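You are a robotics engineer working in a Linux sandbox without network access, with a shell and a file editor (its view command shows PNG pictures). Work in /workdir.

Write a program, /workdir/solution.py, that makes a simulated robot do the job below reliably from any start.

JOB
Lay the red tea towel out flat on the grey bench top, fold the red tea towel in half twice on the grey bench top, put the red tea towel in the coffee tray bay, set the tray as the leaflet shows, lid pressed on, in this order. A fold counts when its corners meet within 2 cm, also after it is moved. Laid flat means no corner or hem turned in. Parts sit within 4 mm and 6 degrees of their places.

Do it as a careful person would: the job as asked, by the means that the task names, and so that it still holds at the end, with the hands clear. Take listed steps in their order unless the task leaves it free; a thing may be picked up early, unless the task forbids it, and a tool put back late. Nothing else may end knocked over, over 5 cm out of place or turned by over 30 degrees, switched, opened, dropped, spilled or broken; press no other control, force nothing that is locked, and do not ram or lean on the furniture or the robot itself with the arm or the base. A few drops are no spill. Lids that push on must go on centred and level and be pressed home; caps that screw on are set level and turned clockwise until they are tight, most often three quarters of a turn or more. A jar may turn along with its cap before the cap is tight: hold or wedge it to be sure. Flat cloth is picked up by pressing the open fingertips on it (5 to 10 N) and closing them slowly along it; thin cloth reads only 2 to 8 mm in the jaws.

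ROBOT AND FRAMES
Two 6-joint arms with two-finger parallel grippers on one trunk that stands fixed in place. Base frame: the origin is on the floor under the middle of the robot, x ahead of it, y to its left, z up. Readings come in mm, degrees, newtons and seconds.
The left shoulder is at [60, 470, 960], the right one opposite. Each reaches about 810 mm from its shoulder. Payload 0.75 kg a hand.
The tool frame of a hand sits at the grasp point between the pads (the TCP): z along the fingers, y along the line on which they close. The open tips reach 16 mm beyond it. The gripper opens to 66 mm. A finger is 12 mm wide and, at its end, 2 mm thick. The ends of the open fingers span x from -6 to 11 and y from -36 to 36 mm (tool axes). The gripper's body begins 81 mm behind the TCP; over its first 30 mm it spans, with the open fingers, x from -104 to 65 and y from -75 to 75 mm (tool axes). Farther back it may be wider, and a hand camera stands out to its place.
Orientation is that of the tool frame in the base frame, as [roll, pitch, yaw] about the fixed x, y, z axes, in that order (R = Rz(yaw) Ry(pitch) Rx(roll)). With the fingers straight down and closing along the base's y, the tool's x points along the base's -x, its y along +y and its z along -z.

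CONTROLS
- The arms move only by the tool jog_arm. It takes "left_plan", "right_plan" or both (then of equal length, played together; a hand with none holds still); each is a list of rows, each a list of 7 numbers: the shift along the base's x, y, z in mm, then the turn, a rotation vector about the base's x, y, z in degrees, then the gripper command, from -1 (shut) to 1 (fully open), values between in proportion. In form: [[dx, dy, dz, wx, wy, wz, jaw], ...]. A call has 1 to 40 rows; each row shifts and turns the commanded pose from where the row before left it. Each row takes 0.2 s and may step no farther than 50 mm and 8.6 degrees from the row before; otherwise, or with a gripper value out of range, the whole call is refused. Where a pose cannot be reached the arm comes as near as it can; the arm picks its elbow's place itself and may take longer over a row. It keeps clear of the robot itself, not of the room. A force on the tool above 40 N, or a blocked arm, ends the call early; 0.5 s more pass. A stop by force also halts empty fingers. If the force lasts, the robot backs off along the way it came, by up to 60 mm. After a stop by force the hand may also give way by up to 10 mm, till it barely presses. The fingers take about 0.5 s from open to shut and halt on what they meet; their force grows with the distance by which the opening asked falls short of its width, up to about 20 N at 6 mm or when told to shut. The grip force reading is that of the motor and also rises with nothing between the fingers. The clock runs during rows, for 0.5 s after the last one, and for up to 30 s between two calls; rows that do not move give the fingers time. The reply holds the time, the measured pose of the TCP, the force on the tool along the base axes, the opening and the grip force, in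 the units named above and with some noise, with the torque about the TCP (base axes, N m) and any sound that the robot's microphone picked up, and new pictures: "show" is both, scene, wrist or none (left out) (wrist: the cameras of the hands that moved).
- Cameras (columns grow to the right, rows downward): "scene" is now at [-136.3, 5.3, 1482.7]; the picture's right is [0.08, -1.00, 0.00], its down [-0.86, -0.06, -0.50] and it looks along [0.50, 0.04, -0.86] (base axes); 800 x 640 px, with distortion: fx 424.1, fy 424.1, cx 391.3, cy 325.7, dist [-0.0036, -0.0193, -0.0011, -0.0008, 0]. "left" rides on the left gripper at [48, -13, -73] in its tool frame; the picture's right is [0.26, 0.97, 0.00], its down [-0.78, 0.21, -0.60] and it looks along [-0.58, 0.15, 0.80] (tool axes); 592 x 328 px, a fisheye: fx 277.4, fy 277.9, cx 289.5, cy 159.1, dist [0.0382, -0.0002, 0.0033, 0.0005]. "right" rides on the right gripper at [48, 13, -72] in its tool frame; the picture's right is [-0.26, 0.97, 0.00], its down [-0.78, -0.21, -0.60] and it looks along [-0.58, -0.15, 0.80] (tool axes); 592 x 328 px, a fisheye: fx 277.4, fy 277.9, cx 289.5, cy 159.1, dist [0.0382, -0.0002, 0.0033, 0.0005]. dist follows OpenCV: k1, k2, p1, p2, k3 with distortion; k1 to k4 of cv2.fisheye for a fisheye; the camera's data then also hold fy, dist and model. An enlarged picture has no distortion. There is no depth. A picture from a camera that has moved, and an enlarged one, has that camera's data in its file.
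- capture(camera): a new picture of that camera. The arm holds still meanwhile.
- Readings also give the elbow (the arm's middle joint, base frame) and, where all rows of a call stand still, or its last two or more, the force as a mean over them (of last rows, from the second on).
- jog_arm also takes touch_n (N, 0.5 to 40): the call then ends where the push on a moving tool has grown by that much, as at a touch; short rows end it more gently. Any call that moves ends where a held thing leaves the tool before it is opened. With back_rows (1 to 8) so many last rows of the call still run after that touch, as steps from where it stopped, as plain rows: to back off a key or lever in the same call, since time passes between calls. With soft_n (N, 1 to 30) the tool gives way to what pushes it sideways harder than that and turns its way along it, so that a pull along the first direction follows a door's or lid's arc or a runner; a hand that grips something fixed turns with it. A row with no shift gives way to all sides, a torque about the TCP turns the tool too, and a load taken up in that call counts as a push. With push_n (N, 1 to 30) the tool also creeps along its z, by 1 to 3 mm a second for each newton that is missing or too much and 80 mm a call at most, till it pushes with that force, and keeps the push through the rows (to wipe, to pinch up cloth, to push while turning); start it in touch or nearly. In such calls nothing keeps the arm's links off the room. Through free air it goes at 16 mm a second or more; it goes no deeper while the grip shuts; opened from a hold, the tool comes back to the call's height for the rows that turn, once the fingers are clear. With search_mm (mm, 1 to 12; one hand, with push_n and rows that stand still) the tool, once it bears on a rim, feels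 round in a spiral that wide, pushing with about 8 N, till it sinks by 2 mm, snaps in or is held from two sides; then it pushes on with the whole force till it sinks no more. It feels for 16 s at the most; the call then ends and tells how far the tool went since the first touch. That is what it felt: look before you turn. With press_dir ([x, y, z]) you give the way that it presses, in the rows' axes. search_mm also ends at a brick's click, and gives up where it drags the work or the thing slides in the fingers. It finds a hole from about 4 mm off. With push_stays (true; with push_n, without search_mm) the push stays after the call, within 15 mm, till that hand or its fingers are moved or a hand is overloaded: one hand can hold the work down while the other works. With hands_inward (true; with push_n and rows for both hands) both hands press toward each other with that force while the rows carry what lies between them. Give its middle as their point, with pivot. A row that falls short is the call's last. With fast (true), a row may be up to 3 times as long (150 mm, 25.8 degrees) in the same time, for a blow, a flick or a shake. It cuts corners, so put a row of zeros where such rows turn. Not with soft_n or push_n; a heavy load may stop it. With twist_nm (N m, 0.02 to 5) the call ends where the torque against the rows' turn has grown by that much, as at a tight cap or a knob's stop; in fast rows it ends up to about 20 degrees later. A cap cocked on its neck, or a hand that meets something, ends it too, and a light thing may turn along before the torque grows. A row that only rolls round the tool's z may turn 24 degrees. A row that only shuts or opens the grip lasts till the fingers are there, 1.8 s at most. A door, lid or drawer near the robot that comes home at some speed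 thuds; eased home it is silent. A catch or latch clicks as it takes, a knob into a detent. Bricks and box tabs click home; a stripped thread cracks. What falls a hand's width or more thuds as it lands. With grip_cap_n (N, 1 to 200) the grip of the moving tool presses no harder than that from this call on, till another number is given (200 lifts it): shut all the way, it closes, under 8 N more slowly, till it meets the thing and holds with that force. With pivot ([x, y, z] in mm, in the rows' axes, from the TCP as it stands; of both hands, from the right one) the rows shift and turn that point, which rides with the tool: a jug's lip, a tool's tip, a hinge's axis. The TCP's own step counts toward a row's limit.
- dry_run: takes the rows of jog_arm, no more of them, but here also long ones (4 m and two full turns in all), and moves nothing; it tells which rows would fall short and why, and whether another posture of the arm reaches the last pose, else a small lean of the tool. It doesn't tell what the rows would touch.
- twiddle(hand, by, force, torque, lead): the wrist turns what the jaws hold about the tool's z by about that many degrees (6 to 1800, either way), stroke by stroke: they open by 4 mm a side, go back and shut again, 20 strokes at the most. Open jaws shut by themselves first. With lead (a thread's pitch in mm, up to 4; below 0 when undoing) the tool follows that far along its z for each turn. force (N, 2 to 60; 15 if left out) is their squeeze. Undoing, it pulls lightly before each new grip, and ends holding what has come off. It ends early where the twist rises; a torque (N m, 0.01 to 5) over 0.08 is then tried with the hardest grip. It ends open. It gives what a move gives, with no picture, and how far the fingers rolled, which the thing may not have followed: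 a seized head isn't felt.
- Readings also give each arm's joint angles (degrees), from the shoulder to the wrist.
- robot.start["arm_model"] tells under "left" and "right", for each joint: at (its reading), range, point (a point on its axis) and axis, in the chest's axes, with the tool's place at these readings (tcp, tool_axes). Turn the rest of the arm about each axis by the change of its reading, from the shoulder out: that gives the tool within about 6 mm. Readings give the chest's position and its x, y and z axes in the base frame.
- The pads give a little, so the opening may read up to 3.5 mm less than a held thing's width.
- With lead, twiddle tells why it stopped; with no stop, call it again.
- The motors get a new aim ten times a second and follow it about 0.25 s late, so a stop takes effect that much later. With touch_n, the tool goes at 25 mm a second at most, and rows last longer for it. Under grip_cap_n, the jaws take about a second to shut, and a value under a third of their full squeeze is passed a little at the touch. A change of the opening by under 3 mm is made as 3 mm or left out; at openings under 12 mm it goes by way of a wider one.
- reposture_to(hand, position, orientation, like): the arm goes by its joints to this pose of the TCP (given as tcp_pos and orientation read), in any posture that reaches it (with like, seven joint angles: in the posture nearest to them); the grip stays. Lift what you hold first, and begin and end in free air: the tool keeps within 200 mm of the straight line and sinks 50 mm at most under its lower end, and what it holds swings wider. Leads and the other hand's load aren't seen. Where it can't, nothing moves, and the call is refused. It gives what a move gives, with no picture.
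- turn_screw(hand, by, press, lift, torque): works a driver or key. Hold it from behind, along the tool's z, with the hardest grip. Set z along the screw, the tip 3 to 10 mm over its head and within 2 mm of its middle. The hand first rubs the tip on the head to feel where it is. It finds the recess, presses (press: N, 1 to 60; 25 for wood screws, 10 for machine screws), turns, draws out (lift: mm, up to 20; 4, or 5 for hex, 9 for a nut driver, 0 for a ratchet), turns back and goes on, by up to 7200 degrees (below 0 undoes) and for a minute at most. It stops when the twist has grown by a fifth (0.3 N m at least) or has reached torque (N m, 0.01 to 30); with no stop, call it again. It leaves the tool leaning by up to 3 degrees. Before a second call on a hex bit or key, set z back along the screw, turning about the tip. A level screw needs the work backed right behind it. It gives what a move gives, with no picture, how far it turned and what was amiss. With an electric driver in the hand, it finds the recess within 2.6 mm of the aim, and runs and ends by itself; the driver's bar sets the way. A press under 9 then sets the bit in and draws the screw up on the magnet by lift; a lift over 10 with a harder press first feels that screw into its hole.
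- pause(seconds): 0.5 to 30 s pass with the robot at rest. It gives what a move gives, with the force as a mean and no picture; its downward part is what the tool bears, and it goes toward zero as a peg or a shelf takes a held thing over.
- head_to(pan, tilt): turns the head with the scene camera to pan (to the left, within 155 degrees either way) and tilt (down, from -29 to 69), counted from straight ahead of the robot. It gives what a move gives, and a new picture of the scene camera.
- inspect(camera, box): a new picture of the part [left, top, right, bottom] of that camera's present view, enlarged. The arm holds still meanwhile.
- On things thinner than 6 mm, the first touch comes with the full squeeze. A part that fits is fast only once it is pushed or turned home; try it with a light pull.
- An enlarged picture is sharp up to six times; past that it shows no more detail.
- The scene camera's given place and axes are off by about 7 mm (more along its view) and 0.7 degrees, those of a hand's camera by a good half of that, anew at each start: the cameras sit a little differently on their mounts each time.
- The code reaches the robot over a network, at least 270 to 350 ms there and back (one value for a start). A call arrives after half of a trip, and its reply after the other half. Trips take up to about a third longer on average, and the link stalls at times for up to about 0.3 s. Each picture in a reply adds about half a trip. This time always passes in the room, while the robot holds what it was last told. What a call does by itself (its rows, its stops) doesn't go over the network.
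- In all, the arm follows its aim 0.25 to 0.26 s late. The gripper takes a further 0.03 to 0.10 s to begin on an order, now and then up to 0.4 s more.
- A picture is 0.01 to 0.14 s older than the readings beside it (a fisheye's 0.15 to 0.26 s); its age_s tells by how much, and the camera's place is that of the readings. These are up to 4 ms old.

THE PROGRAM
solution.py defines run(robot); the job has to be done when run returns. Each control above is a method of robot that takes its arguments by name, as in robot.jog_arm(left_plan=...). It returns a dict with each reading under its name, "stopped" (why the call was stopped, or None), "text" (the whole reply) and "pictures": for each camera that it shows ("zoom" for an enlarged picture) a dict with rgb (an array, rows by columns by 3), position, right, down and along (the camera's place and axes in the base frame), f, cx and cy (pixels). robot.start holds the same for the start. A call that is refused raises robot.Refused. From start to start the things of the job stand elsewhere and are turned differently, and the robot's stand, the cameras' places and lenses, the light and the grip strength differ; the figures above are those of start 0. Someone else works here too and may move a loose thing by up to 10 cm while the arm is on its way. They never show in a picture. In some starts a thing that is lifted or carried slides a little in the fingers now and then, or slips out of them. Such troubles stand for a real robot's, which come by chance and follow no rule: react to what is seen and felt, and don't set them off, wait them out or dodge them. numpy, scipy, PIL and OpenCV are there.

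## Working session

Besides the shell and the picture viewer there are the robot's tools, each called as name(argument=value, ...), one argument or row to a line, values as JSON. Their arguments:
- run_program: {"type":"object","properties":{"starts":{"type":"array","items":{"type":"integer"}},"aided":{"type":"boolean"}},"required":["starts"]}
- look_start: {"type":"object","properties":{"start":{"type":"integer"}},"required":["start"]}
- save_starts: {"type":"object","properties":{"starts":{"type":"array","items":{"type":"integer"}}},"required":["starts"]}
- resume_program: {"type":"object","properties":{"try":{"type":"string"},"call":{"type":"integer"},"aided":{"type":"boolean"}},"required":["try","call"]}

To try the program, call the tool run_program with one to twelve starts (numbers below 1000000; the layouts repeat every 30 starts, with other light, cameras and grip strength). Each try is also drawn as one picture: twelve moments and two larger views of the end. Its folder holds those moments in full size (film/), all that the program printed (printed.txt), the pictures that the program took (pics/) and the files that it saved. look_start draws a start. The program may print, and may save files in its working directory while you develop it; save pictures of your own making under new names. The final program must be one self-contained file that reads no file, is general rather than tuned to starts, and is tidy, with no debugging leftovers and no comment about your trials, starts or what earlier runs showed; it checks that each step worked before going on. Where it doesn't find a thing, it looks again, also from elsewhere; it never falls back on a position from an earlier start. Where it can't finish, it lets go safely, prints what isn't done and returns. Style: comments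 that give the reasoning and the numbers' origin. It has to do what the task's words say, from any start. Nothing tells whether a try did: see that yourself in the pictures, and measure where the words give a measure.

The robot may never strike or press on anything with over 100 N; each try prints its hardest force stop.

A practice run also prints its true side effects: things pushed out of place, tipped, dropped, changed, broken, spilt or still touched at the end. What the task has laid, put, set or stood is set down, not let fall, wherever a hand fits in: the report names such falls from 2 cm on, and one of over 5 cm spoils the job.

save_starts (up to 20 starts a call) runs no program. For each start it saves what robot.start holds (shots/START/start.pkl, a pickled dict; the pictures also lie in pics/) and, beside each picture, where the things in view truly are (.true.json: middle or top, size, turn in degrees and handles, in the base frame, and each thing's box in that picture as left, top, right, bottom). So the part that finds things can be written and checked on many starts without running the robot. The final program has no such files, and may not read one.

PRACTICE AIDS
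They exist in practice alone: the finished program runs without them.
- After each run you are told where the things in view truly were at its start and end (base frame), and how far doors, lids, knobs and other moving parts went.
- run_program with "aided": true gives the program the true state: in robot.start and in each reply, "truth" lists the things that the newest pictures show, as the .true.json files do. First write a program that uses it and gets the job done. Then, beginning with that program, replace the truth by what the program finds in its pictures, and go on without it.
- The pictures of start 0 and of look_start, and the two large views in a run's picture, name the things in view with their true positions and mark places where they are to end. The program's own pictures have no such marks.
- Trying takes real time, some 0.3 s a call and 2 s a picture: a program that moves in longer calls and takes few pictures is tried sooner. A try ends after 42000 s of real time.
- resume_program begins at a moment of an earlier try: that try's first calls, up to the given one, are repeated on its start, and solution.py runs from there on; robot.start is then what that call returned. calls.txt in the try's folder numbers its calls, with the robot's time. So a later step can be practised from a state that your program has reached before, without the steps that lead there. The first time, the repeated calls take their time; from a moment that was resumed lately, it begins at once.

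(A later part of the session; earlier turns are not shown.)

View /workdir/tmp/m.png

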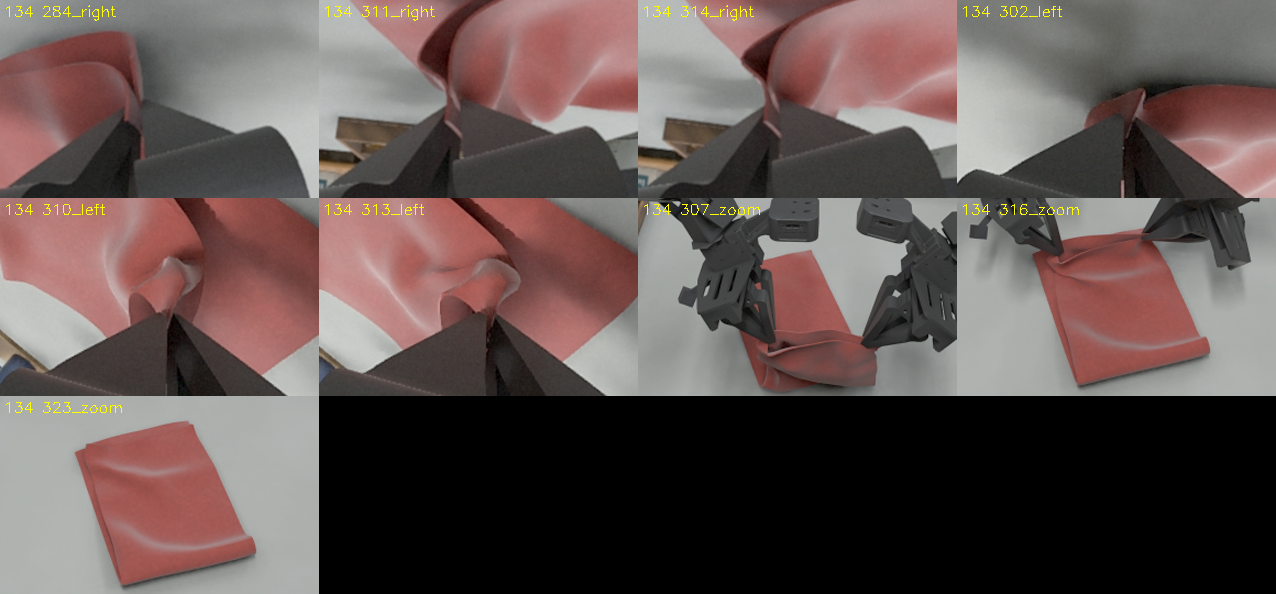

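```bash
cd /workdir; nproc; cat dev/crock.py; cat dev/e.py
```

```text
2
# ---------------------------------------------------------------------------
# Setting the tray
# ---------------------------------------------------------------------------

# How far below its top the fingertips reach on each shape, its width there, and the opening that clears it.
GRIPS = {CUP: (25, 53, 66), POT: (25, 50, 66), FLASK: (23, 38, 60), LID: (12, 18, 40)}


def hand_balls(width):
    """Balls (x, y, z, radius) in tool axes that cover the fingers, the body, the camera and its housing."""
    fingers = [(4, side * (width / 2 + out), z, r) for side in (-1, 1)
               for out, z, r in ((1, 12, 4), (3, -4, 7), (7, -25, 11), (14, -50, 16))]
    return vec(*fingers, (0, 50, -100, 26), (0, -50, -100, 26), (52, 13, -78, 18), (-85, 0, -115, 32), (-45, 0, -110, 28))


def clearance(arm, p, R, width, items, leaflet):
    """The least gap between the hand and the crockery, the leaflet, or the robot's own platform and turntable."""
    balls = hand_balls(width)
    centres = p + balls[:, :3] @ R.T
    sheet = (centres - at_height(leaflet, BENCH)) @ about_z(leaflet[2])
    gaps = [np.maximum(centres[:, 0] - PLATFORM[0], centres[:, 2] - PLATFORM[1]),
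            np.hypot(*(centres - arm.shoulder)[:, :2].T) - 125,
            np.maximum(sheet @ np.cross(LEAFLET_SLOPE, vec(0, 1, 0)), abs(sheet[:, 1]) - 210)]
    for item in items:
        above = (centres - item.top) @ item.axis
        aside = np.linalg.norm(np.cross(centres - item.top, item.axis), axis=1) - item.shape.radius
        gaps.append(np.where(above > 0, np.hypot(above, aside.clip(0)), aside))
    return float((np.min(gaps, 0) - balls[:, 3]).min())


def grip_pose(item, side, lean):
    """The fingers on either side of a thing's top, leaning toward the camera's side so that it looks straight in."""
    R = turn(np.cross(UP, item.axis), item.tilt) @ leaning(down(side), toward(side), lean)
    half = GRIPS[item.shape][0] / 2
    return item.top - half * item.axis - R @ (TIPS - vec(0, 0, half)), R


def plan_grip(arm, item, goal, others, leaflet):
    """One lean for both taking and setting down, and the camera's side for each, leaving the most room."""
    def choices(thing, lean, width):
        for off in (-100, -80, -60, -40, -20, 20, 40, 60, 80, 100):
            side = arm.bearing(thing.top) + off
            p, R = grip_pose(thing, side, lean)
            if all(arm.reaches(p + shift, R) for shift in (25 * toward(side - off), 70 * UP)):
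                yield min(clearance(arm, p, R, width, others, leaflet), 9) - 0.01 * abs(off), side, off
    _, width, opening = GRIPS[item.shape]
    plans = [(take + put - 0.05 * abs(lean - 20) - (a * b < 0), lean, first, second)
             for lean in range(0, 41, 5) for puts in [list(choices(goal, lean, width + 9))]
             for take, first, a in choices(item, lean, opening) for put, second, b in puts]
    L('   plan',np.array(max(plans)) if plans else None)
    return max(plans)[1:] if plans else None


def take(bot, arm, item, side, lean):
    """Grip a piece of crockery. Returns it in tool axes, or None if it was not there or not caught."""
    _, width, opening = GRIPS[item.shape]
    p, R = grip_pose(item, side, lean)
    high = 65 * item.axis + 10 * toward(side)
    arm.move(*travel(arm, p + high, R, 900), width=FULL_WIDTH, step=45)
    arm.calibrate()
    edges = Edges(arm.look())
    poses = item.pose + lattice(range(-39, 40, 3), range(-39, 40, 3), (-10, 0, 10), [0], [0])
    first = max((Item(item.kind, pose).fitted(edges, [2, 2, 4, 3, 3], 1) for pose in peaks(item.shape.score(edges), poses, 5, 4, 2)),
                key=lambda found: found.score)
    L('   first %.2f'%first.score,first.pose-item.pose,arm.camera_error); show(edges.view,first)
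    if first.score < 0.25 or dist(first.top, item.top) > 35:
        return None
    # The hand's true lean is some degrees off its reading, so the thing seems to drift as the hand comes down.
    # Two looks measure that drift and tell where it will end.
    p, before = p + first.top - item.top, arm.p
    low = 27 if item.shape is LID else 33
    arm.settle(p + low * item.axis, R, within=2.5, step=12, width=opening)
    edges = Edges(arm.look())
    second = first.fitted(edges, [2.5, 2.5, 2.5, 3, 3], 3)
    L('   second %.2f'%second.score,second.pose-first.pose); show(edges.view,second)
    if second.score < 0.25:
        return None
    drift = np.clip(flat(second.top - first.top) / ((before - arm.p) @ item.axis), -0.1, 0.1)
    p = p + second.top - first.top + low * drift
    arm.settle(p + (low - 5) * item.axis, R, within=1.5, tries=2, step=8)
    if arm.go(p, R, step=6, touch_n=12)["stopped"] and arm.p[2] > p[2] + 6:
        arm.go(arm.p + 50 * UP, step=12)
        return None
    L('   at grip',arm.p-p); arm.look()
    arm.grip(width + 4)
    arm.grip(0); st(arm,'gripped')
    if abs(arm.width - width) > 6:
        arm.grip(opening)
        arm.go(arm.p + 50 * UP, step=12)
        return None
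    return [(item.top - grip_pose(item, side, lean)[0]) @ R, item.axis @ R]


class Sight:
    """Where a hand truly is among the things that the scene camera has mapped."""

    def __init__(self, arm):
        self.arm, self.offset, self.twist = arm, np.zeros(3), np.eye(3)
        self.sure = False

    p = property(lambda self: self.arm.p + self.offset)
    R = property(lambda self: self.twist @ self.arm.R)

    def _true(self, view):
        view = copy.copy(view)
        view.position, view.axes = self.p + self.twist @ (view.position - self.arm.p), self.twist @ view.axes
        return view

    def look(self, curves, centre):
        """Take a picture, match mapped curves to it, and return it with the camera's true pose."""
        taken = self.arm.look()
        edges = Edges(self._true(taken))
        doubt = vec(2, 2, 2, 0.6, 0.6, 0.6) if self.sure else vec(10, 10, 7, 2.5, 2.5, 2.5)

        def score(errors, blur):
            spin = Rotation.from_rotvec(errors[:, 3:], degrees=True).as_matrix()
            moved = (curves - centre) @ spin.swapaxes(1, 2)[:, None] + centre + errors[:, None, None, :3]
            return edges.support(moved, blur) - 0.003 * ((errors / doubt) ** 2).sum(1)
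        best = max((refine(score, np.zeros(6), doubt * reach, 8 * reach if not self.sure else 2) for reach in (0.25, 0.5, 1, 1, 1.5)[:2 if self.sure else 5]),
                   key=lambda r: r[1])
        for _ in range(5):
            best = max(best, refine(score, best[0], np.minimum(doubt, (2, 2, 5, 2, 2, 0.7)), 2), key=lambda r: r[1])
        error, merit = best
        back = Rotation.from_rotvec(-error[3:], degrees=True).as_matrix()
        self.offset, self.twist = centre + back @ (self.p - centre - error[:3]) - self.arm.p, back @ self.twist
        self.sure, edges.view = merit > 0.19, self._true(taken)
        L('   sight %.2f'%merit,self.offset,rotation_vector(self.twist))
        return edges

    def go(self, p, R, **how):
        self.arm.settle(p - self.offset, self.twist.T @ R, **how)


def lower(sight, foot, seat, entry):
    """Let a held piece down until it bears, and return how high its foot then is above the seat.

    Shoulder and elbow stick whenever they reverse, so they only ever go on down; the wrist steers."""
    arm, idle = sight.arm, 0.0
    for _ in range(30):
        error = seat - sight.p - sight.R @ foot
        height, before = -error[2], arm.p[2]
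        aside = 0.8 * flat(error) * (height > entry - 3)
        drop = 0 if height < entry + 7 and np.linalg.norm(aside) > 1 else 4
        lever = arm.R @ (foot + vec(0, 0, HAND))
        spin = np.cross(lever, aside) / (lever @ lever)
        arm.rows([[*(np.cross(spin, HAND * arm.R[:, 2]) - drop * UP), *np.degrees(spin), arm.jaw]] + still(arm, 1))
        sunk = before - arm.p[2]
        idle = 0 if sunk > 3 or height > entry + 5 else max(0, idle + drop - sunk)
        _t.append('%.0f:%.1f'%(height,np.linalg.norm(error[:2])))
        if idle > (5 if height < 3.5 else 9 if height > entry - 2 else 14) or arm.force[2] > 18:
            break
    arm.slack[1], arm.strain[1] = 1, np.degrees(idle / dist(arm.p, arm.shoulder))
    return (sight.p + sight.R @ foot - seat)[2]
_t=[]

def put(bot, sight, held, goal, side, lean, tray, others):
    """Carry the held piece over its place, line it up by both cameras, and lower it in. False if it was lost."""
    arm, shape = sight.arm, goal.shape
    depth, width, opening = GRIPS[shape]
    p, R = grip_pose(goal, side, lean)
    over = p[2] + max([TRAY_RIM] + [other.top[2] for other in others]) + 16 - goal.foot[2]
    arm.move(*travel(arm, at_height(p, over), R, over), step=22, twist=6)
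    inside = [other for other in others if min(dist(ring, other.foot) for ring in placed(RINGS, tray)) < 10]
    free = [edges for ring, edges in zip(RINGS, RING_EDGES) if all(dist(placed(ring, tray), other.foot) > 30 for other in inside)]
    curves = np.concatenate([placed(np.concatenate([TRAY_WALLS, TRAY_FOOT, *free]), tray)]
                            + [other.shape.outline(other.pose[None], sight.p + 80 * UP)[0] for other in inside])
    entry = 7 if shape is LID else RING_TOP - TRAY_FLOOR
    top, axis = held
    for attempt in range(7):
        if arm.width < width - 8:
            return False
        edges = sight.look(curves, goal.foot)
        item = goal.moved(sight.p + sight.R @ top, sight.R @ axis); g=item.pose
        item = max((item.fitted(edges, reach * vec(2.5, 2.5, 2.5, 3, 3)) for reach in (1, 2.5)), key=lambda one: one.score); show(edges.view,item,curves); h=item
        if attempt:
            aside = item.fitted(Edges(bot.zoom(item.top - 20 * UP, 110)), [1.2, 1.2, 1.2, 2, 2], 3)
            item = Item(item.kind, (item.pose + aside.pose) / 2); L('   hand %.2f scene %.2f'%(h.score,aside.score),h.pose-g,aside.pose-h.pose); tr(bot,item,goal)
        top, axis = (item.top - sight.p) @ sight.R, item.axis @ sight.R
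        R = turn(np.cross(item.axis, UP), item.tilt) @ sight.R
        p = goal.top - R @ top
        if not attempt:
            sight.go(at_height(p, sight.p[2]), R, tries=1, step=12)
        if not attempt or item.tilt > 1.5 or dist(item.foot, goal.foot) > 4:
            sight.go(p + (entry + 16) * UP, R, within=3, tries=2, step=12)
        if attempt:
            height = lower(sight, top - shape.height * axis, goal.foot + 2.2 * (attempt > 2) * toward(90 * attempt), entry)
            L(_n[0],'  down %.1f'%height,' '.join(_t)); _t.clear(); bot.call('capture',camera='scene'); tr(bot,goal.moved(sight.p + sight.R @ top, sight.R @ axis),goal)
            if height < (5.5 if shape is LID else 5):
                break
            arm.move((arm.p + 28 * UP, None), (arm.p + 18 * UP, None), step=8)
            sight.sure = attempt % 2 == 1 or shape is LID
    arm.grip(width + 10)
    arm.go(arm.p + (30 if shape is LID else 60) * UP, step=12)
    return True


def press_lid(sight, goal):
    """Press the knob with the shut fingertips: 25 N seat any lid, and the joints' friction takes about 7 more."""
    arm, R = sight.arm, sight.R
    arm.grip(0)
    tip = min((vec(x, 0, TIP) for x in (0, 8)), key=lambda tip: (R @ tip)[2])
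    sight.go(goal.top - R @ tip + 14 * UP, R, within=3, tries=2, step=8)
    h=lower(sight, tip, goal.top, 2); L('   touch %.1f'%h,' '.join(_t),arm.force); _t.clear()
    for _ in range(12):
        if not arm.load(-5 * UP + 0.8 * flat(goal.top - sight.p - sight.R @ tip)) or arm.force[2] > 33.5:
            break
    L('   press',sight.p+sight.R@tip-goal.top,arm.force); arm.bot.call('capture',camera='scene'); tr(arm.bot,goal,goal)
    arm.move((arm.p, None), (arm.p + 50 * UP, None), step=12)


def stand_clear(bot, arm):
    p = vec(300, 700 * arm.side, 1040)
    arm.move(*travel(arm, p, down(arm.bearing(p) + 90 * np.sign(wrap(heading(arm.R[:, 0]) - arm.bearing(arm.p)))), 930), step=48, twist=8.4)


def find_tray(bot, near):
    edges = Edges(bot.zoom(at_height(near, RING_TOP), 290))
    return search(edges, TRAY_EDGES, near + lattice(range(-112, 113, 7), range(-112, 113, 7), range(-12, 13, 3)), [4, 4, 1.5])


def calibrate_scene(bot, tray):
    """Put the scene camera right along its view, where its error is largest, by the tray's known size."""
    edges = Edges(bot.zoom(at_height(tray, RING_TOP), 260))
    ray = unit(at_height(tray, RING_TOP) - edges.view.position)
    def score(poses, blur):
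        return edges.support(placed(TRAY_EDGES, poses[:, :3]) - poses[:, 3, None, None, None] * ray, blur)
    pose, m = max((refine(score, [*tray, 0], [5, 5, 1, 12]) for _ in range(3)), key=lambda r: r[1])
    bot.scene_error[:3] += pose[3] * ray @ edges.view.axes; L('scene',pose,'%.2f'%m)
    return pose[:3]


def place_of(kind, ring, tray):
    """A piece as it is to stand in a ring; the lid's plug goes 7.8 mm into the pot."""
    height = SHAPES[kind].height + (POT.height - 7.8) * (kind == "lid")
    return Item(kind, [*placed(RINGS[ring] + height * UP, tray), 0, 0])


def sweep(arm, tray, kind):
    """Look for a piece from above with the hand's camera, for when others hide it from the head."""
    found = []
    for spot in tray[:2] + vec((-90, -290), (110, -290), (110, -420), (-90, -420), (0, -110)):
        side = arm.bearing(spot) + 60
        R = leaning(down(side), toward(side), 36)
        arm.move(*travel(arm, at_height(spot, 900) - 48 * R[:, 0] + 72 * R[:, 2], R, 900), width=FULL_WIDTH, step=45)
        found += [item for item in survey(arm.look(), spot, (150, 150), [kind]) if item.score > 0.35]
    return found


def set_piece(bot, sight, goal, done, tray, leaflet, item, loose):
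    """Move one piece to its place. Tells whether the hand got hold of it."""
    arm = sight.arm
    plan = plan_grip(arm, item, goal, loose + done, leaflet)
    held = plan and take(bot, arm, item, plan[1], plan[0])
    if held:
        if put(bot, sight, held, goal, plan[2], plan[0], tray, loose + done):
            if goal.shape is LID:
                press_lid(sight, goal)
        else: L('LOST'); bot.call('capture',camera='scene'); L([x for x in bot.now.get('truth',[]) if x['name'][:5] in ('espre','sugar','milk ')])
    stand_clear(bot, arm)
    return bool(held)


def seen_near(bot, guess):
    """The piece that the head sees close to where one is expected, or None."""
    edges = Edges(bot.zoom(guess.top - 20 * UP, 110))
    found = guess.fitted(edges, [3, 3, 1.5, 4, 4], 4); L('   seen %.2f'%found.score,found.pose-guess.pose); show(edges.view,found)
    return found if found.score > 0.3 and looks_like(guess.kind, edges.view, found.top) else None


def sits(item, goal):
    return item is not None and dist(item.top, goal.top) < 3.6 and item.tilt < 5


def set_tray(bot, tray, leaflet):
    arm = bot.right
    stand_clear(bot, arm)
    bot.call("head_to", pan=-18, tilt=50)
    tray = calibrate_scene(bot, find_tray(bot, tray)[0])
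    kinds, _ = read_leaflet(bot.zoom(placed(on_plan(BAY), leaflet), 130), leaflet)
    steps = [(kind, ring) for ring, kind in enumerate(kinds)]
    steps.insert(kinds.index("sugar pot") + 1, ("lid", kinds.index("sugar pot")))
    sight = Sight(arm)
    for count, (kind, ring) in enumerate(steps):
        item, vain = None, []
        for attempt in range(6):
            goal, done = place_of(kind, ring, tray), [place_of(*step, tray) for step in steps[:count]]
            middle = tray[:2] + (20, -250)
            items = survey(bot.zoom(at_height(middle, 780), 300), middle, (290, 250), SHAPES); L(_n[0],kind,'=====',tray,' '.join('%s%.2f'%(i.kind[:2],i.score) for i in items))
            items = [other for other in items if all(dist(other.top, set_.top) > 20 for set_ in done)]
            if item is None:
                fresh = lambda found: [one for one in found if one.kind == kind and all(dist(one.top, spot) > 20 for spot in vain)]
                item = min(fresh(items), key=lambda one: dist(one.top, goal.top) + 1000 * (one.score < 0.35), default=None)
                if item is not None:
                    item = seen_near(bot, item) or item
                else:
                    item = max(fresh(one for one in sweep(arm, tray, kind) if all(dist(one.top, set_.top) > 35 for set_ in done)),
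                               key=lambda one: one.score, default=None); L('   SWEEP',item and (item.score,item.pose))
            if item is None:
                vain = []
                stand_clear(bot, arm)
                continue
            sight.sure = kind == "lid" and attempt == 0
            if not set_piece(bot, sight, goal, done, tray, leaflet, item, [o for o in items if dist(o.top, item.top) > 25 and o.score > 0.35]):
                vain.append(item.top); L('   VAIN')
            tray = find_tray(bot, tray)[0]
            item = seen_near(bot, place_of(kind, ring, tray)); item and tr(bot,item,place_of(kind, ring, tray))
            if sits(item, place_of(kind, ring, tray)):
                break
        else:
            L('FAILED'); return
    L('ALL DONE')
def run(robot):
    b=Bot(robot); E=Edges(b.scene)
    b.move({a:travel(a,vec(300,700*a.side,1040),down(a.bearing(vec(300,700*a.side,0))+180)) for a in (b.left,b.right)},step=45); b.call('head_to',pan=-5,tilt=50); E=Edges(b.scene)
    q,m=search(E,TRAY_EDGES,lattice(range(330,560,8),range(-250,150,8),(-8,-4,0,4,8)),[5,5,2])
    lf,m2=search(E,LEAFLET_EDGES,lattice(q[0]+np.arange(130,330,8),q[1]+np.arange(-220,60,8),range(-12,13,3)),[5,5,2]); L('tray',q,m,'leaflet',lf,m2)
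    set_tray(b,q,lf)
```

```bash
cd /workdir; cat dev/things.py; sed -n 1,150p dev/fit.py
```

```text
# ---------------------------------------------------------------------------
# Finding the tray, the leaflet and the crockery
# ---------------------------------------------------------------------------

BENCH = 740.0
PLATFORM = 200, 835     # the front edge and the top of what the robot stands on
# The tray in its own axes (x across it, y toward the bay), measured in enlarged pictures.
TRAY_HALF, TRAY_FLOOR, TRAY_RIM, RING_TOP = vec(128, 185), 745.5, 770.0, 756.0
RINGS = vec(*[(x, y, TRAY_FLOOR) for x in (77.4, 0, -77.4) for y in (-56, -134)])
BAY = vec(0, 84, TRAY_FLOOR)
TRAY_WALLS = np.concatenate([box(-128, -185, 128, 185, TRAY_RIM, 3), box(-123, -180, 123, 180, TRAY_RIM, 3),
                             *[line((-120, y, 766), (120, y, 766), 2) for y in (-12, -18)]])
TRAY_FOOT = np.concatenate([box(-123, -180, 123, 180, TRAY_FLOOR, 3),
                            *[line((-120, y, TRAY_FLOOR), (120, y, TRAY_FLOOR), 2) for y in (-12, -18)]])
RING_EDGES = np.array([np.concatenate([circle(at_height(ring, RING_TOP), r) for r in (25.3, 30.6)]) for ring in RINGS])
TRAY_EDGES = np.concatenate([TRAY_WALLS, *RING_EDGES])
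# The leaflet is 420 by 300 mm and leans back by 29 degrees. Its plan of the tray is drawn at 0.245 of life size.
LEAFLET_SLOPE = axis_of(vec(28.8, 0))
SHAPES = {"blue cup": CUP, "white cup": CUP, "sugar pot": POT, "milk flask": FLASK, "lid": LID}
FOR_RINGS = ["sugar pot", "milk flask", "blue cup", "blue cup", "white cup", "white cup"]


def standing(edges, curves):
    return lambda poses, blur: edges.support(placed(curves, poses), blur)


def search(edges, curves, poses, spread):
    """The best pose of a standing thing, and its score."""
    starts = peaks(standing(edges, curves[::2]), poses, 20, 4, 4)
    return max((refine(standing(edges, curves), start, spread) for start in starts), key=lambda r: r[1])


def on_leaflet(points):
    return BENCH * UP + points[..., :1] * LEAFLET_SLOPE + points[..., 1:2] * vec(0, 1, 0)


def on_plan(points):
    return on_leaflet(vec(66, -151.5, 0) + 0.245 * points)


LEAFLET_EDGES = np.concatenate([on_leaflet(box(0, -209, 301, 209, 0, 4)), on_leaflet(box(7, -200, 271, 200, 0, 2)),
                                on_plan(box(-128, -185, 128, 185, 0, 2))])


def colours(view, points):
    """The picture's colours at some points, as fractions of the grey of bench and paper."""
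    image = cv2.GaussianBlur(view.rgb.astype(np.float32), (0, 0), 2) + 1
    pixels = image[::4, ::4].reshape(-1, 3)
    paleness = pixels.min(1)
    grey = np.median(pixels[paleness > np.percentile(paleness, 75)], 0)
    u, v = np.moveaxis(np.clip(view.pixel(points), 0, vec(*image.shape[1::-1]) - 1).astype(int), -1, 0)
    return image[v, u] / grey


def looks_like(kind, view, tops):
    """Whether the colour just inside a vessel's mouth, or on the lid's knob, suits a kind of thing."""
    aside = {CUP: 18, POT: 18, FLASK: 9, LID: 4}[SHAPES[kind]] * unit(np.cross(UP, np.reshape(tops, (-1, 3)).mean(0) - view.position))
    seen = colours(view, np.stack([tops + aside, tops - aside]))
    r, g, b = np.moveaxis(seen.min(0) if kind == "milk flask" else seen.mean(0), -1, 0)
    if np.ndim(r)==0: _col.append(vec(r,g,b))
    plain = (b < 1.5 * r) & (r < 1.35 * b)
    return {"blue cup": b >= 1.5 * r, "white cup": plain & (g > 0.42), "sugar pot": plain & (g <= 0.42),
            "milk flask": (b < 0.5 * g) & (r < 1.45 * g), "lid": (r > 1.25 * b) & (b > 0.45 * g)}[kind]
_col=[]

def read_leaflet(view, leaflet):
    """What the plan shows in each ring. Taking the best match for all six at once allows for one being hidden."""
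    plan = np.concatenate([on_plan(box(-128, -185, 128, 185, 0, 2)), *[on_plan(circle(ring, 23)) for ring in RINGS]])
    pose = refine(standing(Edges(view), plan), leaflet, [3, 3, 0.3])[0]
    seen = np.log(colours(view, placed(on_plan(RINGS), pose)))
    printed = {"sugar pot": (0.57, 0.43, 0.29), "milk flask": (0.59, 0.48, 0.24),
               "blue cup": (0.22, 0.27, 0.42), "white cup": (0.72, 0.7, 0.65)}
    cost = np.array([[min(np.linalg.norm(c - np.log(printed[kind])), 0.8) for c in seen] for kind in FOR_RINGS])
    kinds, rings = linear_sum_assignment(cost)
    L('   plan cost',cost[kinds,rings]*10)
    return [FOR_RINGS[k] for k in np.argsort(rings)], int((cost[kinds, rings] > 0.45).sum())


class Item:
    """A piece of crockery: the middle of its top and the direction of its axis."""

    def __init__(self, kind, pose, score=0.0):
        self.kind, self.shape, self.pose, self.score = kind, SHAPES[kind], np.asarray(pose, float), score
        self.top, self.axis = self.pose[:3], axis_of(self.pose[3:])
        self.foot = self.top - self.shape.height * self.axis
        self.tilt = float(np.linalg.norm(self.pose[3:]))

    def fitted(self, edges, spread, tries=2):
        return Item(self.kind, *max((refine(self.shape.score(edges), self.pose, spread) for _ in range(tries)),
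                                    key=lambda r: r[1]))

    def moved(self, top, axis):
        return Item(self.kind, [*top, *tilt_of(axis)], self.score)


def survey(view, middle, half, kinds):
    """The pieces of crockery that stand or lean within a rectangle on the bench."""
    edges = Edges(view)
    spots = lattice(*[np.arange(m - h, m + h, 4) for m, h in zip(middle, half)])
    tilts = [vec(0, 0)] + [18 * toward(a)[:2] for a in range(0, 360, 45)]
    found = []
    for kind in kinds:
        shape = SHAPES[kind]
        tops = np.column_stack([spots, np.full(len(spots), TRAY_FLOOR + shape.height)])
        tops = tops[looks_like(kind, view, tops)]
        if len(tops):
            poses = np.vstack([np.column_stack([tops, np.tile(tilt, (len(tops), 1))]) for tilt in tilts])
            found += [Item(kind, pose).fitted(edges, [3, 3, 3, 6, 6], 1) for pose in peaks(shape.score(edges), poses, 12, 6, 2)]
    items = []
    for item in sorted(found, key=lambda item: -item.score):
        taken = [other for other in items if other.kind == item.kind]
        if (item.score > 0.28 and item.tilt < 30 and len(taken) < max(1, FOR_RINGS.count(item.kind))
                and all(dist(item.top, other.top) > 25 for other in items) and looks_like(item.kind, view, item.top)):
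            items.append(item); item.col=_col[-1]
    return items
# ---------------------------------------------------------------------------
# Fitting outlines of known shapes to pictures
# ---------------------------------------------------------------------------

RANDOM = np.random.default_rng(0)


class Edges:
    """The thin colour edges of a picture, sorted into eight directions."""

    def __init__(self, view):
        self.view = view
        image = cv2.GaussianBlur(np.log(view.rgb.astype(np.float32) + 25), (0, 0), 1.1)
        gx, gy = (cv2.Sobel(image, cv2.CV_32F, dx, 1 - dx) / 8 for dx in (1, 0))
        even, odd = (gx * gx - gy * gy).sum(2), 2 * (gx * gy).sum(2)
        strength, normal = (even * even + odd * odd) ** 0.25, np.arctan2(odd, even) / 2
        v, u = np.indices(strength.shape, np.float32)
        beside = [cv2.remap(strength, u + s * np.cos(normal), v + s * np.sin(normal), cv2.INTER_LINEAR) for s in (1, -1)]
        grain = 2 * np.percentile(strength, 40) + 0.002
        weight = (strength >= np.maximum(*beside)) * np.clip((strength - grain) / (strength + 0.015), 0, 1)
        self.layers = [weight * np.clip(1.7 - abs((normal * 8 / np.pi - k) % 8 - 4), 0, 1) for k in range(8)]
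        self.blurred = {}

    def support(self, chains, blur, hidden=False):
        """For each set of curves, how well its points lie on edges that run their way, 0 to 1."""
        if blur not in self.blurred:
            self.blurred[blur] = np.vstack([np.minimum(cv2.GaussianBlur(layer.astype(np.float32), (0, 0), blur) * 2.5 * blur, 1)
                                            for layer in self.layers])
        rows, columns = self.view.rgb.shape[:2]
        uv = self.view.pixel(chains).astype(np.float32)
        way = np.gradient(uv, axis=-2)
        layer = np.round(np.arctan2(way[..., 1], way[..., 0]) * 8 / np.pi) % 8
        inside = (uv > 2).all(-1) & (uv < (columns - 3, rows - 3)).all(-1) & np.logical_not(hidden)
        u, v = (a.reshape(len(a), -1) for a in (uv[..., 0], uv[..., 1] + rows * layer))
        found = cv2.remap(self.blurred[blur], u, v, cv2.INTER_LINEAR)
        return np.where(inside.reshape(found.shape), found, 0.15).mean(1)


def refine(score, guess, spread, blur=4):
    """The parameters that score best near a guess, and their score.

    Each round draws new ones along the steps that paid in the last, on ever less blurred edges."""
    guess, spread = np.asarray(guess, float), np.asarray(spread, float)
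    mean, scatter = np.zeros(len(guess)), np.eye(len(guess))
    rounds = [b for b in (8, 4, 2, 2, 1, 1) if b <= blur for _ in range(len(guess))]
    for i, blur in enumerate(rounds):
        draws = RANDOM.multivariate_normal(mean, scatter, 120 if i else 1000)
        merit = score(guess + draws * spread, blur) - 0.003 * (draws * draws).sum(1)
        steps = draws[np.argsort(-merit)[:15]] - mean
        mean, scatter = mean + steps.mean(0), 0.8 * steps.T @ steps / len(steps) + 0.25 * scatter
    found = guess + mean * spread
    return found, float(score(found[None], 1)[0])


def axis_of(tilt):
    """The direction that leans from the upright by the given degrees toward x and y."""
    angle = np.radians(np.linalg.norm(tilt, axis=-1, keepdims=True)) + 1e-9
    return np.concatenate([np.radians(tilt) * np.sin(angle) / angle, np.cos(angle)], -1)


def tilt_of(axis):
    return unit(axis[:2]) * np.degrees(np.arccos(np.clip(axis[2], -1, 1)))


class Shape:
    """A turned thing, described by (radius, depth below its top) in mm.

    From the side, `circles` show whole, `skirts` by their near half and `sides`, stretches of the profile,
    where the line of sight grazes them. From close above, the circles and the `deep` ones are all that shows."""

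    def __init__(self, height, circles, skirts, sides, deep=()):
        self.height, self.circles, self.skirts, self.sides, self.deep = height, circles, skirts, sides, list(deep)
        self.radius = max(r for r, _ in circles + self.deep)

    def outline(self, poses, eye):
        """Its curves as seen from `eye`, for poses (top x, y, z, tilt toward x, y)."""
        top, axis = poses[:, :3], axis_of(poses[:, 3:])
        above = ((eye - top) * axis).sum(1, keepdims=True)
        facing = eye - top - above * axis
        aside = np.linalg.norm(facing, axis=1, keepdims=True) + 1e-6
        facing = facing / aside
        t = np.linspace(0.05, 0.95, 10)
        if eye[2] < 1200:
            curves = [(r, depth, 2 * np.pi * (t + k) / 3) for r, depth in self.circles + self.deep for k in range(3)]
        else:
            curves = [(r, depth, np.pi * (t + k)) for r, depth in self.circles for k in range(2)]
            curves += [(r, depth, (2 * t - 1) * np.arccos(np.minimum(r / aside, 0.9))) for r, depth in self.skirts]
            for (r0, d0), (r1, d1) in self.sides:
                r, depth = r0 + t * (r1 - r0), d0 + t * (d1 - d0)
                grazing = np.arccos(np.clip((r - (r1 - r0) / (d1 - d0) * (above + depth)) / aside, -1, 1))
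                curves += [(r, depth, grazing), (r, depth, -grazing)]
        local = np.stack([np.stack(np.broadcast_arrays(r * np.cos(a), r * np.sin(a), 0 * aside - depth), -1)
                          for r, depth, a in curves], 1)
        return top[:, None, None] + local @ np.stack([facing, np.cross(axis, facing), axis], 1)[:, None]

    def score(self, edges):
        eye, (outer, _), (inner, _) = edges.view.position, *self.circles

        def merit(poses, blur):
            """Deeper curves get no credit where they pass behind the rim, whose strong edges would draw them."""
            curves, top, axis = self.outline(poses, eye), poses[:, None, None, :3], axis_of(poses[:, None, None, 3:])
            depth, above = ((top - curves) * axis).sum(-1), ((eye - top) * axis).sum(-1)
            crossing = np.linalg.norm(eye + (curves - eye) * (above / (above + depth))[..., None] - top, axis=-1)
            return edges.support(curves, blur, (depth > 5) & (inner - 1.2 < crossing) & (crossing < outer + 1.2))
        return merit


# Profiles measured in enlarged pictures.
CUP = Shape(58, [(26.9, 0.5), (23.9, 0.4)], [(23.7, 57.5)], [((26.9, 1), (23.6, 55))], [(20.7, 54)])
POT = Shape(62, [(25.3, 0.4), (22.5, 0.4)], [(23.9, 61)], [((25.3, 1), (24.3, 59))], [(21.3, 58)])
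FLASK = Shape(75, [(18.6, 0.5), (15.7, 0.3)], [(23.1, 73.8)], [((16.6, 16), (24.3, 39)), ((24.3, 39), (23.6, 72))],
              [(20.5, 71), (24.3, 39)])
LID = Shape(29, [(8.8, 0.3), (26, 16)], [(26.3, 21.2), (9.1, 15), (23.3, 27.8)], [((9.1, 2), (9.1, 15))])


def line(a, b, pieces=1):
    """A straight edge as curves of ten points each."""
    return np.linspace(a, b, 10 * pieces + 2)[1:-1].reshape(pieces, 10, -1)


def box(x0, y0, x1, y1, z, pieces=2):
    corners = vec((x0, y0, z), (x1, y0, z), (x1, y1, z), (x0, y1, z))
    return np.concatenate([line(a, b, pieces) for a, b in zip(corners, np.roll(corners, 1, 0))])


def circle(centre, radius):
    a = np.radians(np.arange(0, 360, 18)).reshape(2, 10)
    return centre + radius * np.stack([np.cos(a), np.sin(a), 0 * a], -1)


def placed(points, poses):
    """Points of a thing that stands on the bench, for poses (x, y, heading)."""
    poses = np.asarray(poses, float)
    x, y, a = (poses[..., k].reshape(poses.shape[:-1] + (1,) * (np.ndim(points) - 1)) for k in range(3))
    c, s, (px, py, pz) = np.cos(np.radians(a)), np.sin(np.radians(a)), np.moveaxis(np.asarray(points, float), -1, 0)
    return np.stack([x + c * px - s * py, y + s * px + c * py, pz + 0 * x], -1)


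def peaks(score, poses, apart, count, blur):
    """The best of many poses, no two of them nearer than `apart`."""
    merit = np.concatenate([score(part, blur) for part in np.array_split(poses, len(poses) // 3000 + 1)])
    found = []
    while len(found) < count and merit.max() > 0:
        found.append(poses[np.argmax(merit)])
        merit[np.hypot(*(poses - found[-1])[:, :2].T) < apart] = 0
    return found


def lattice(*ranges):
    return np.stack(np.meshgrid(*ranges), -1).reshape(-1, len(ranges)).astype(float)
```

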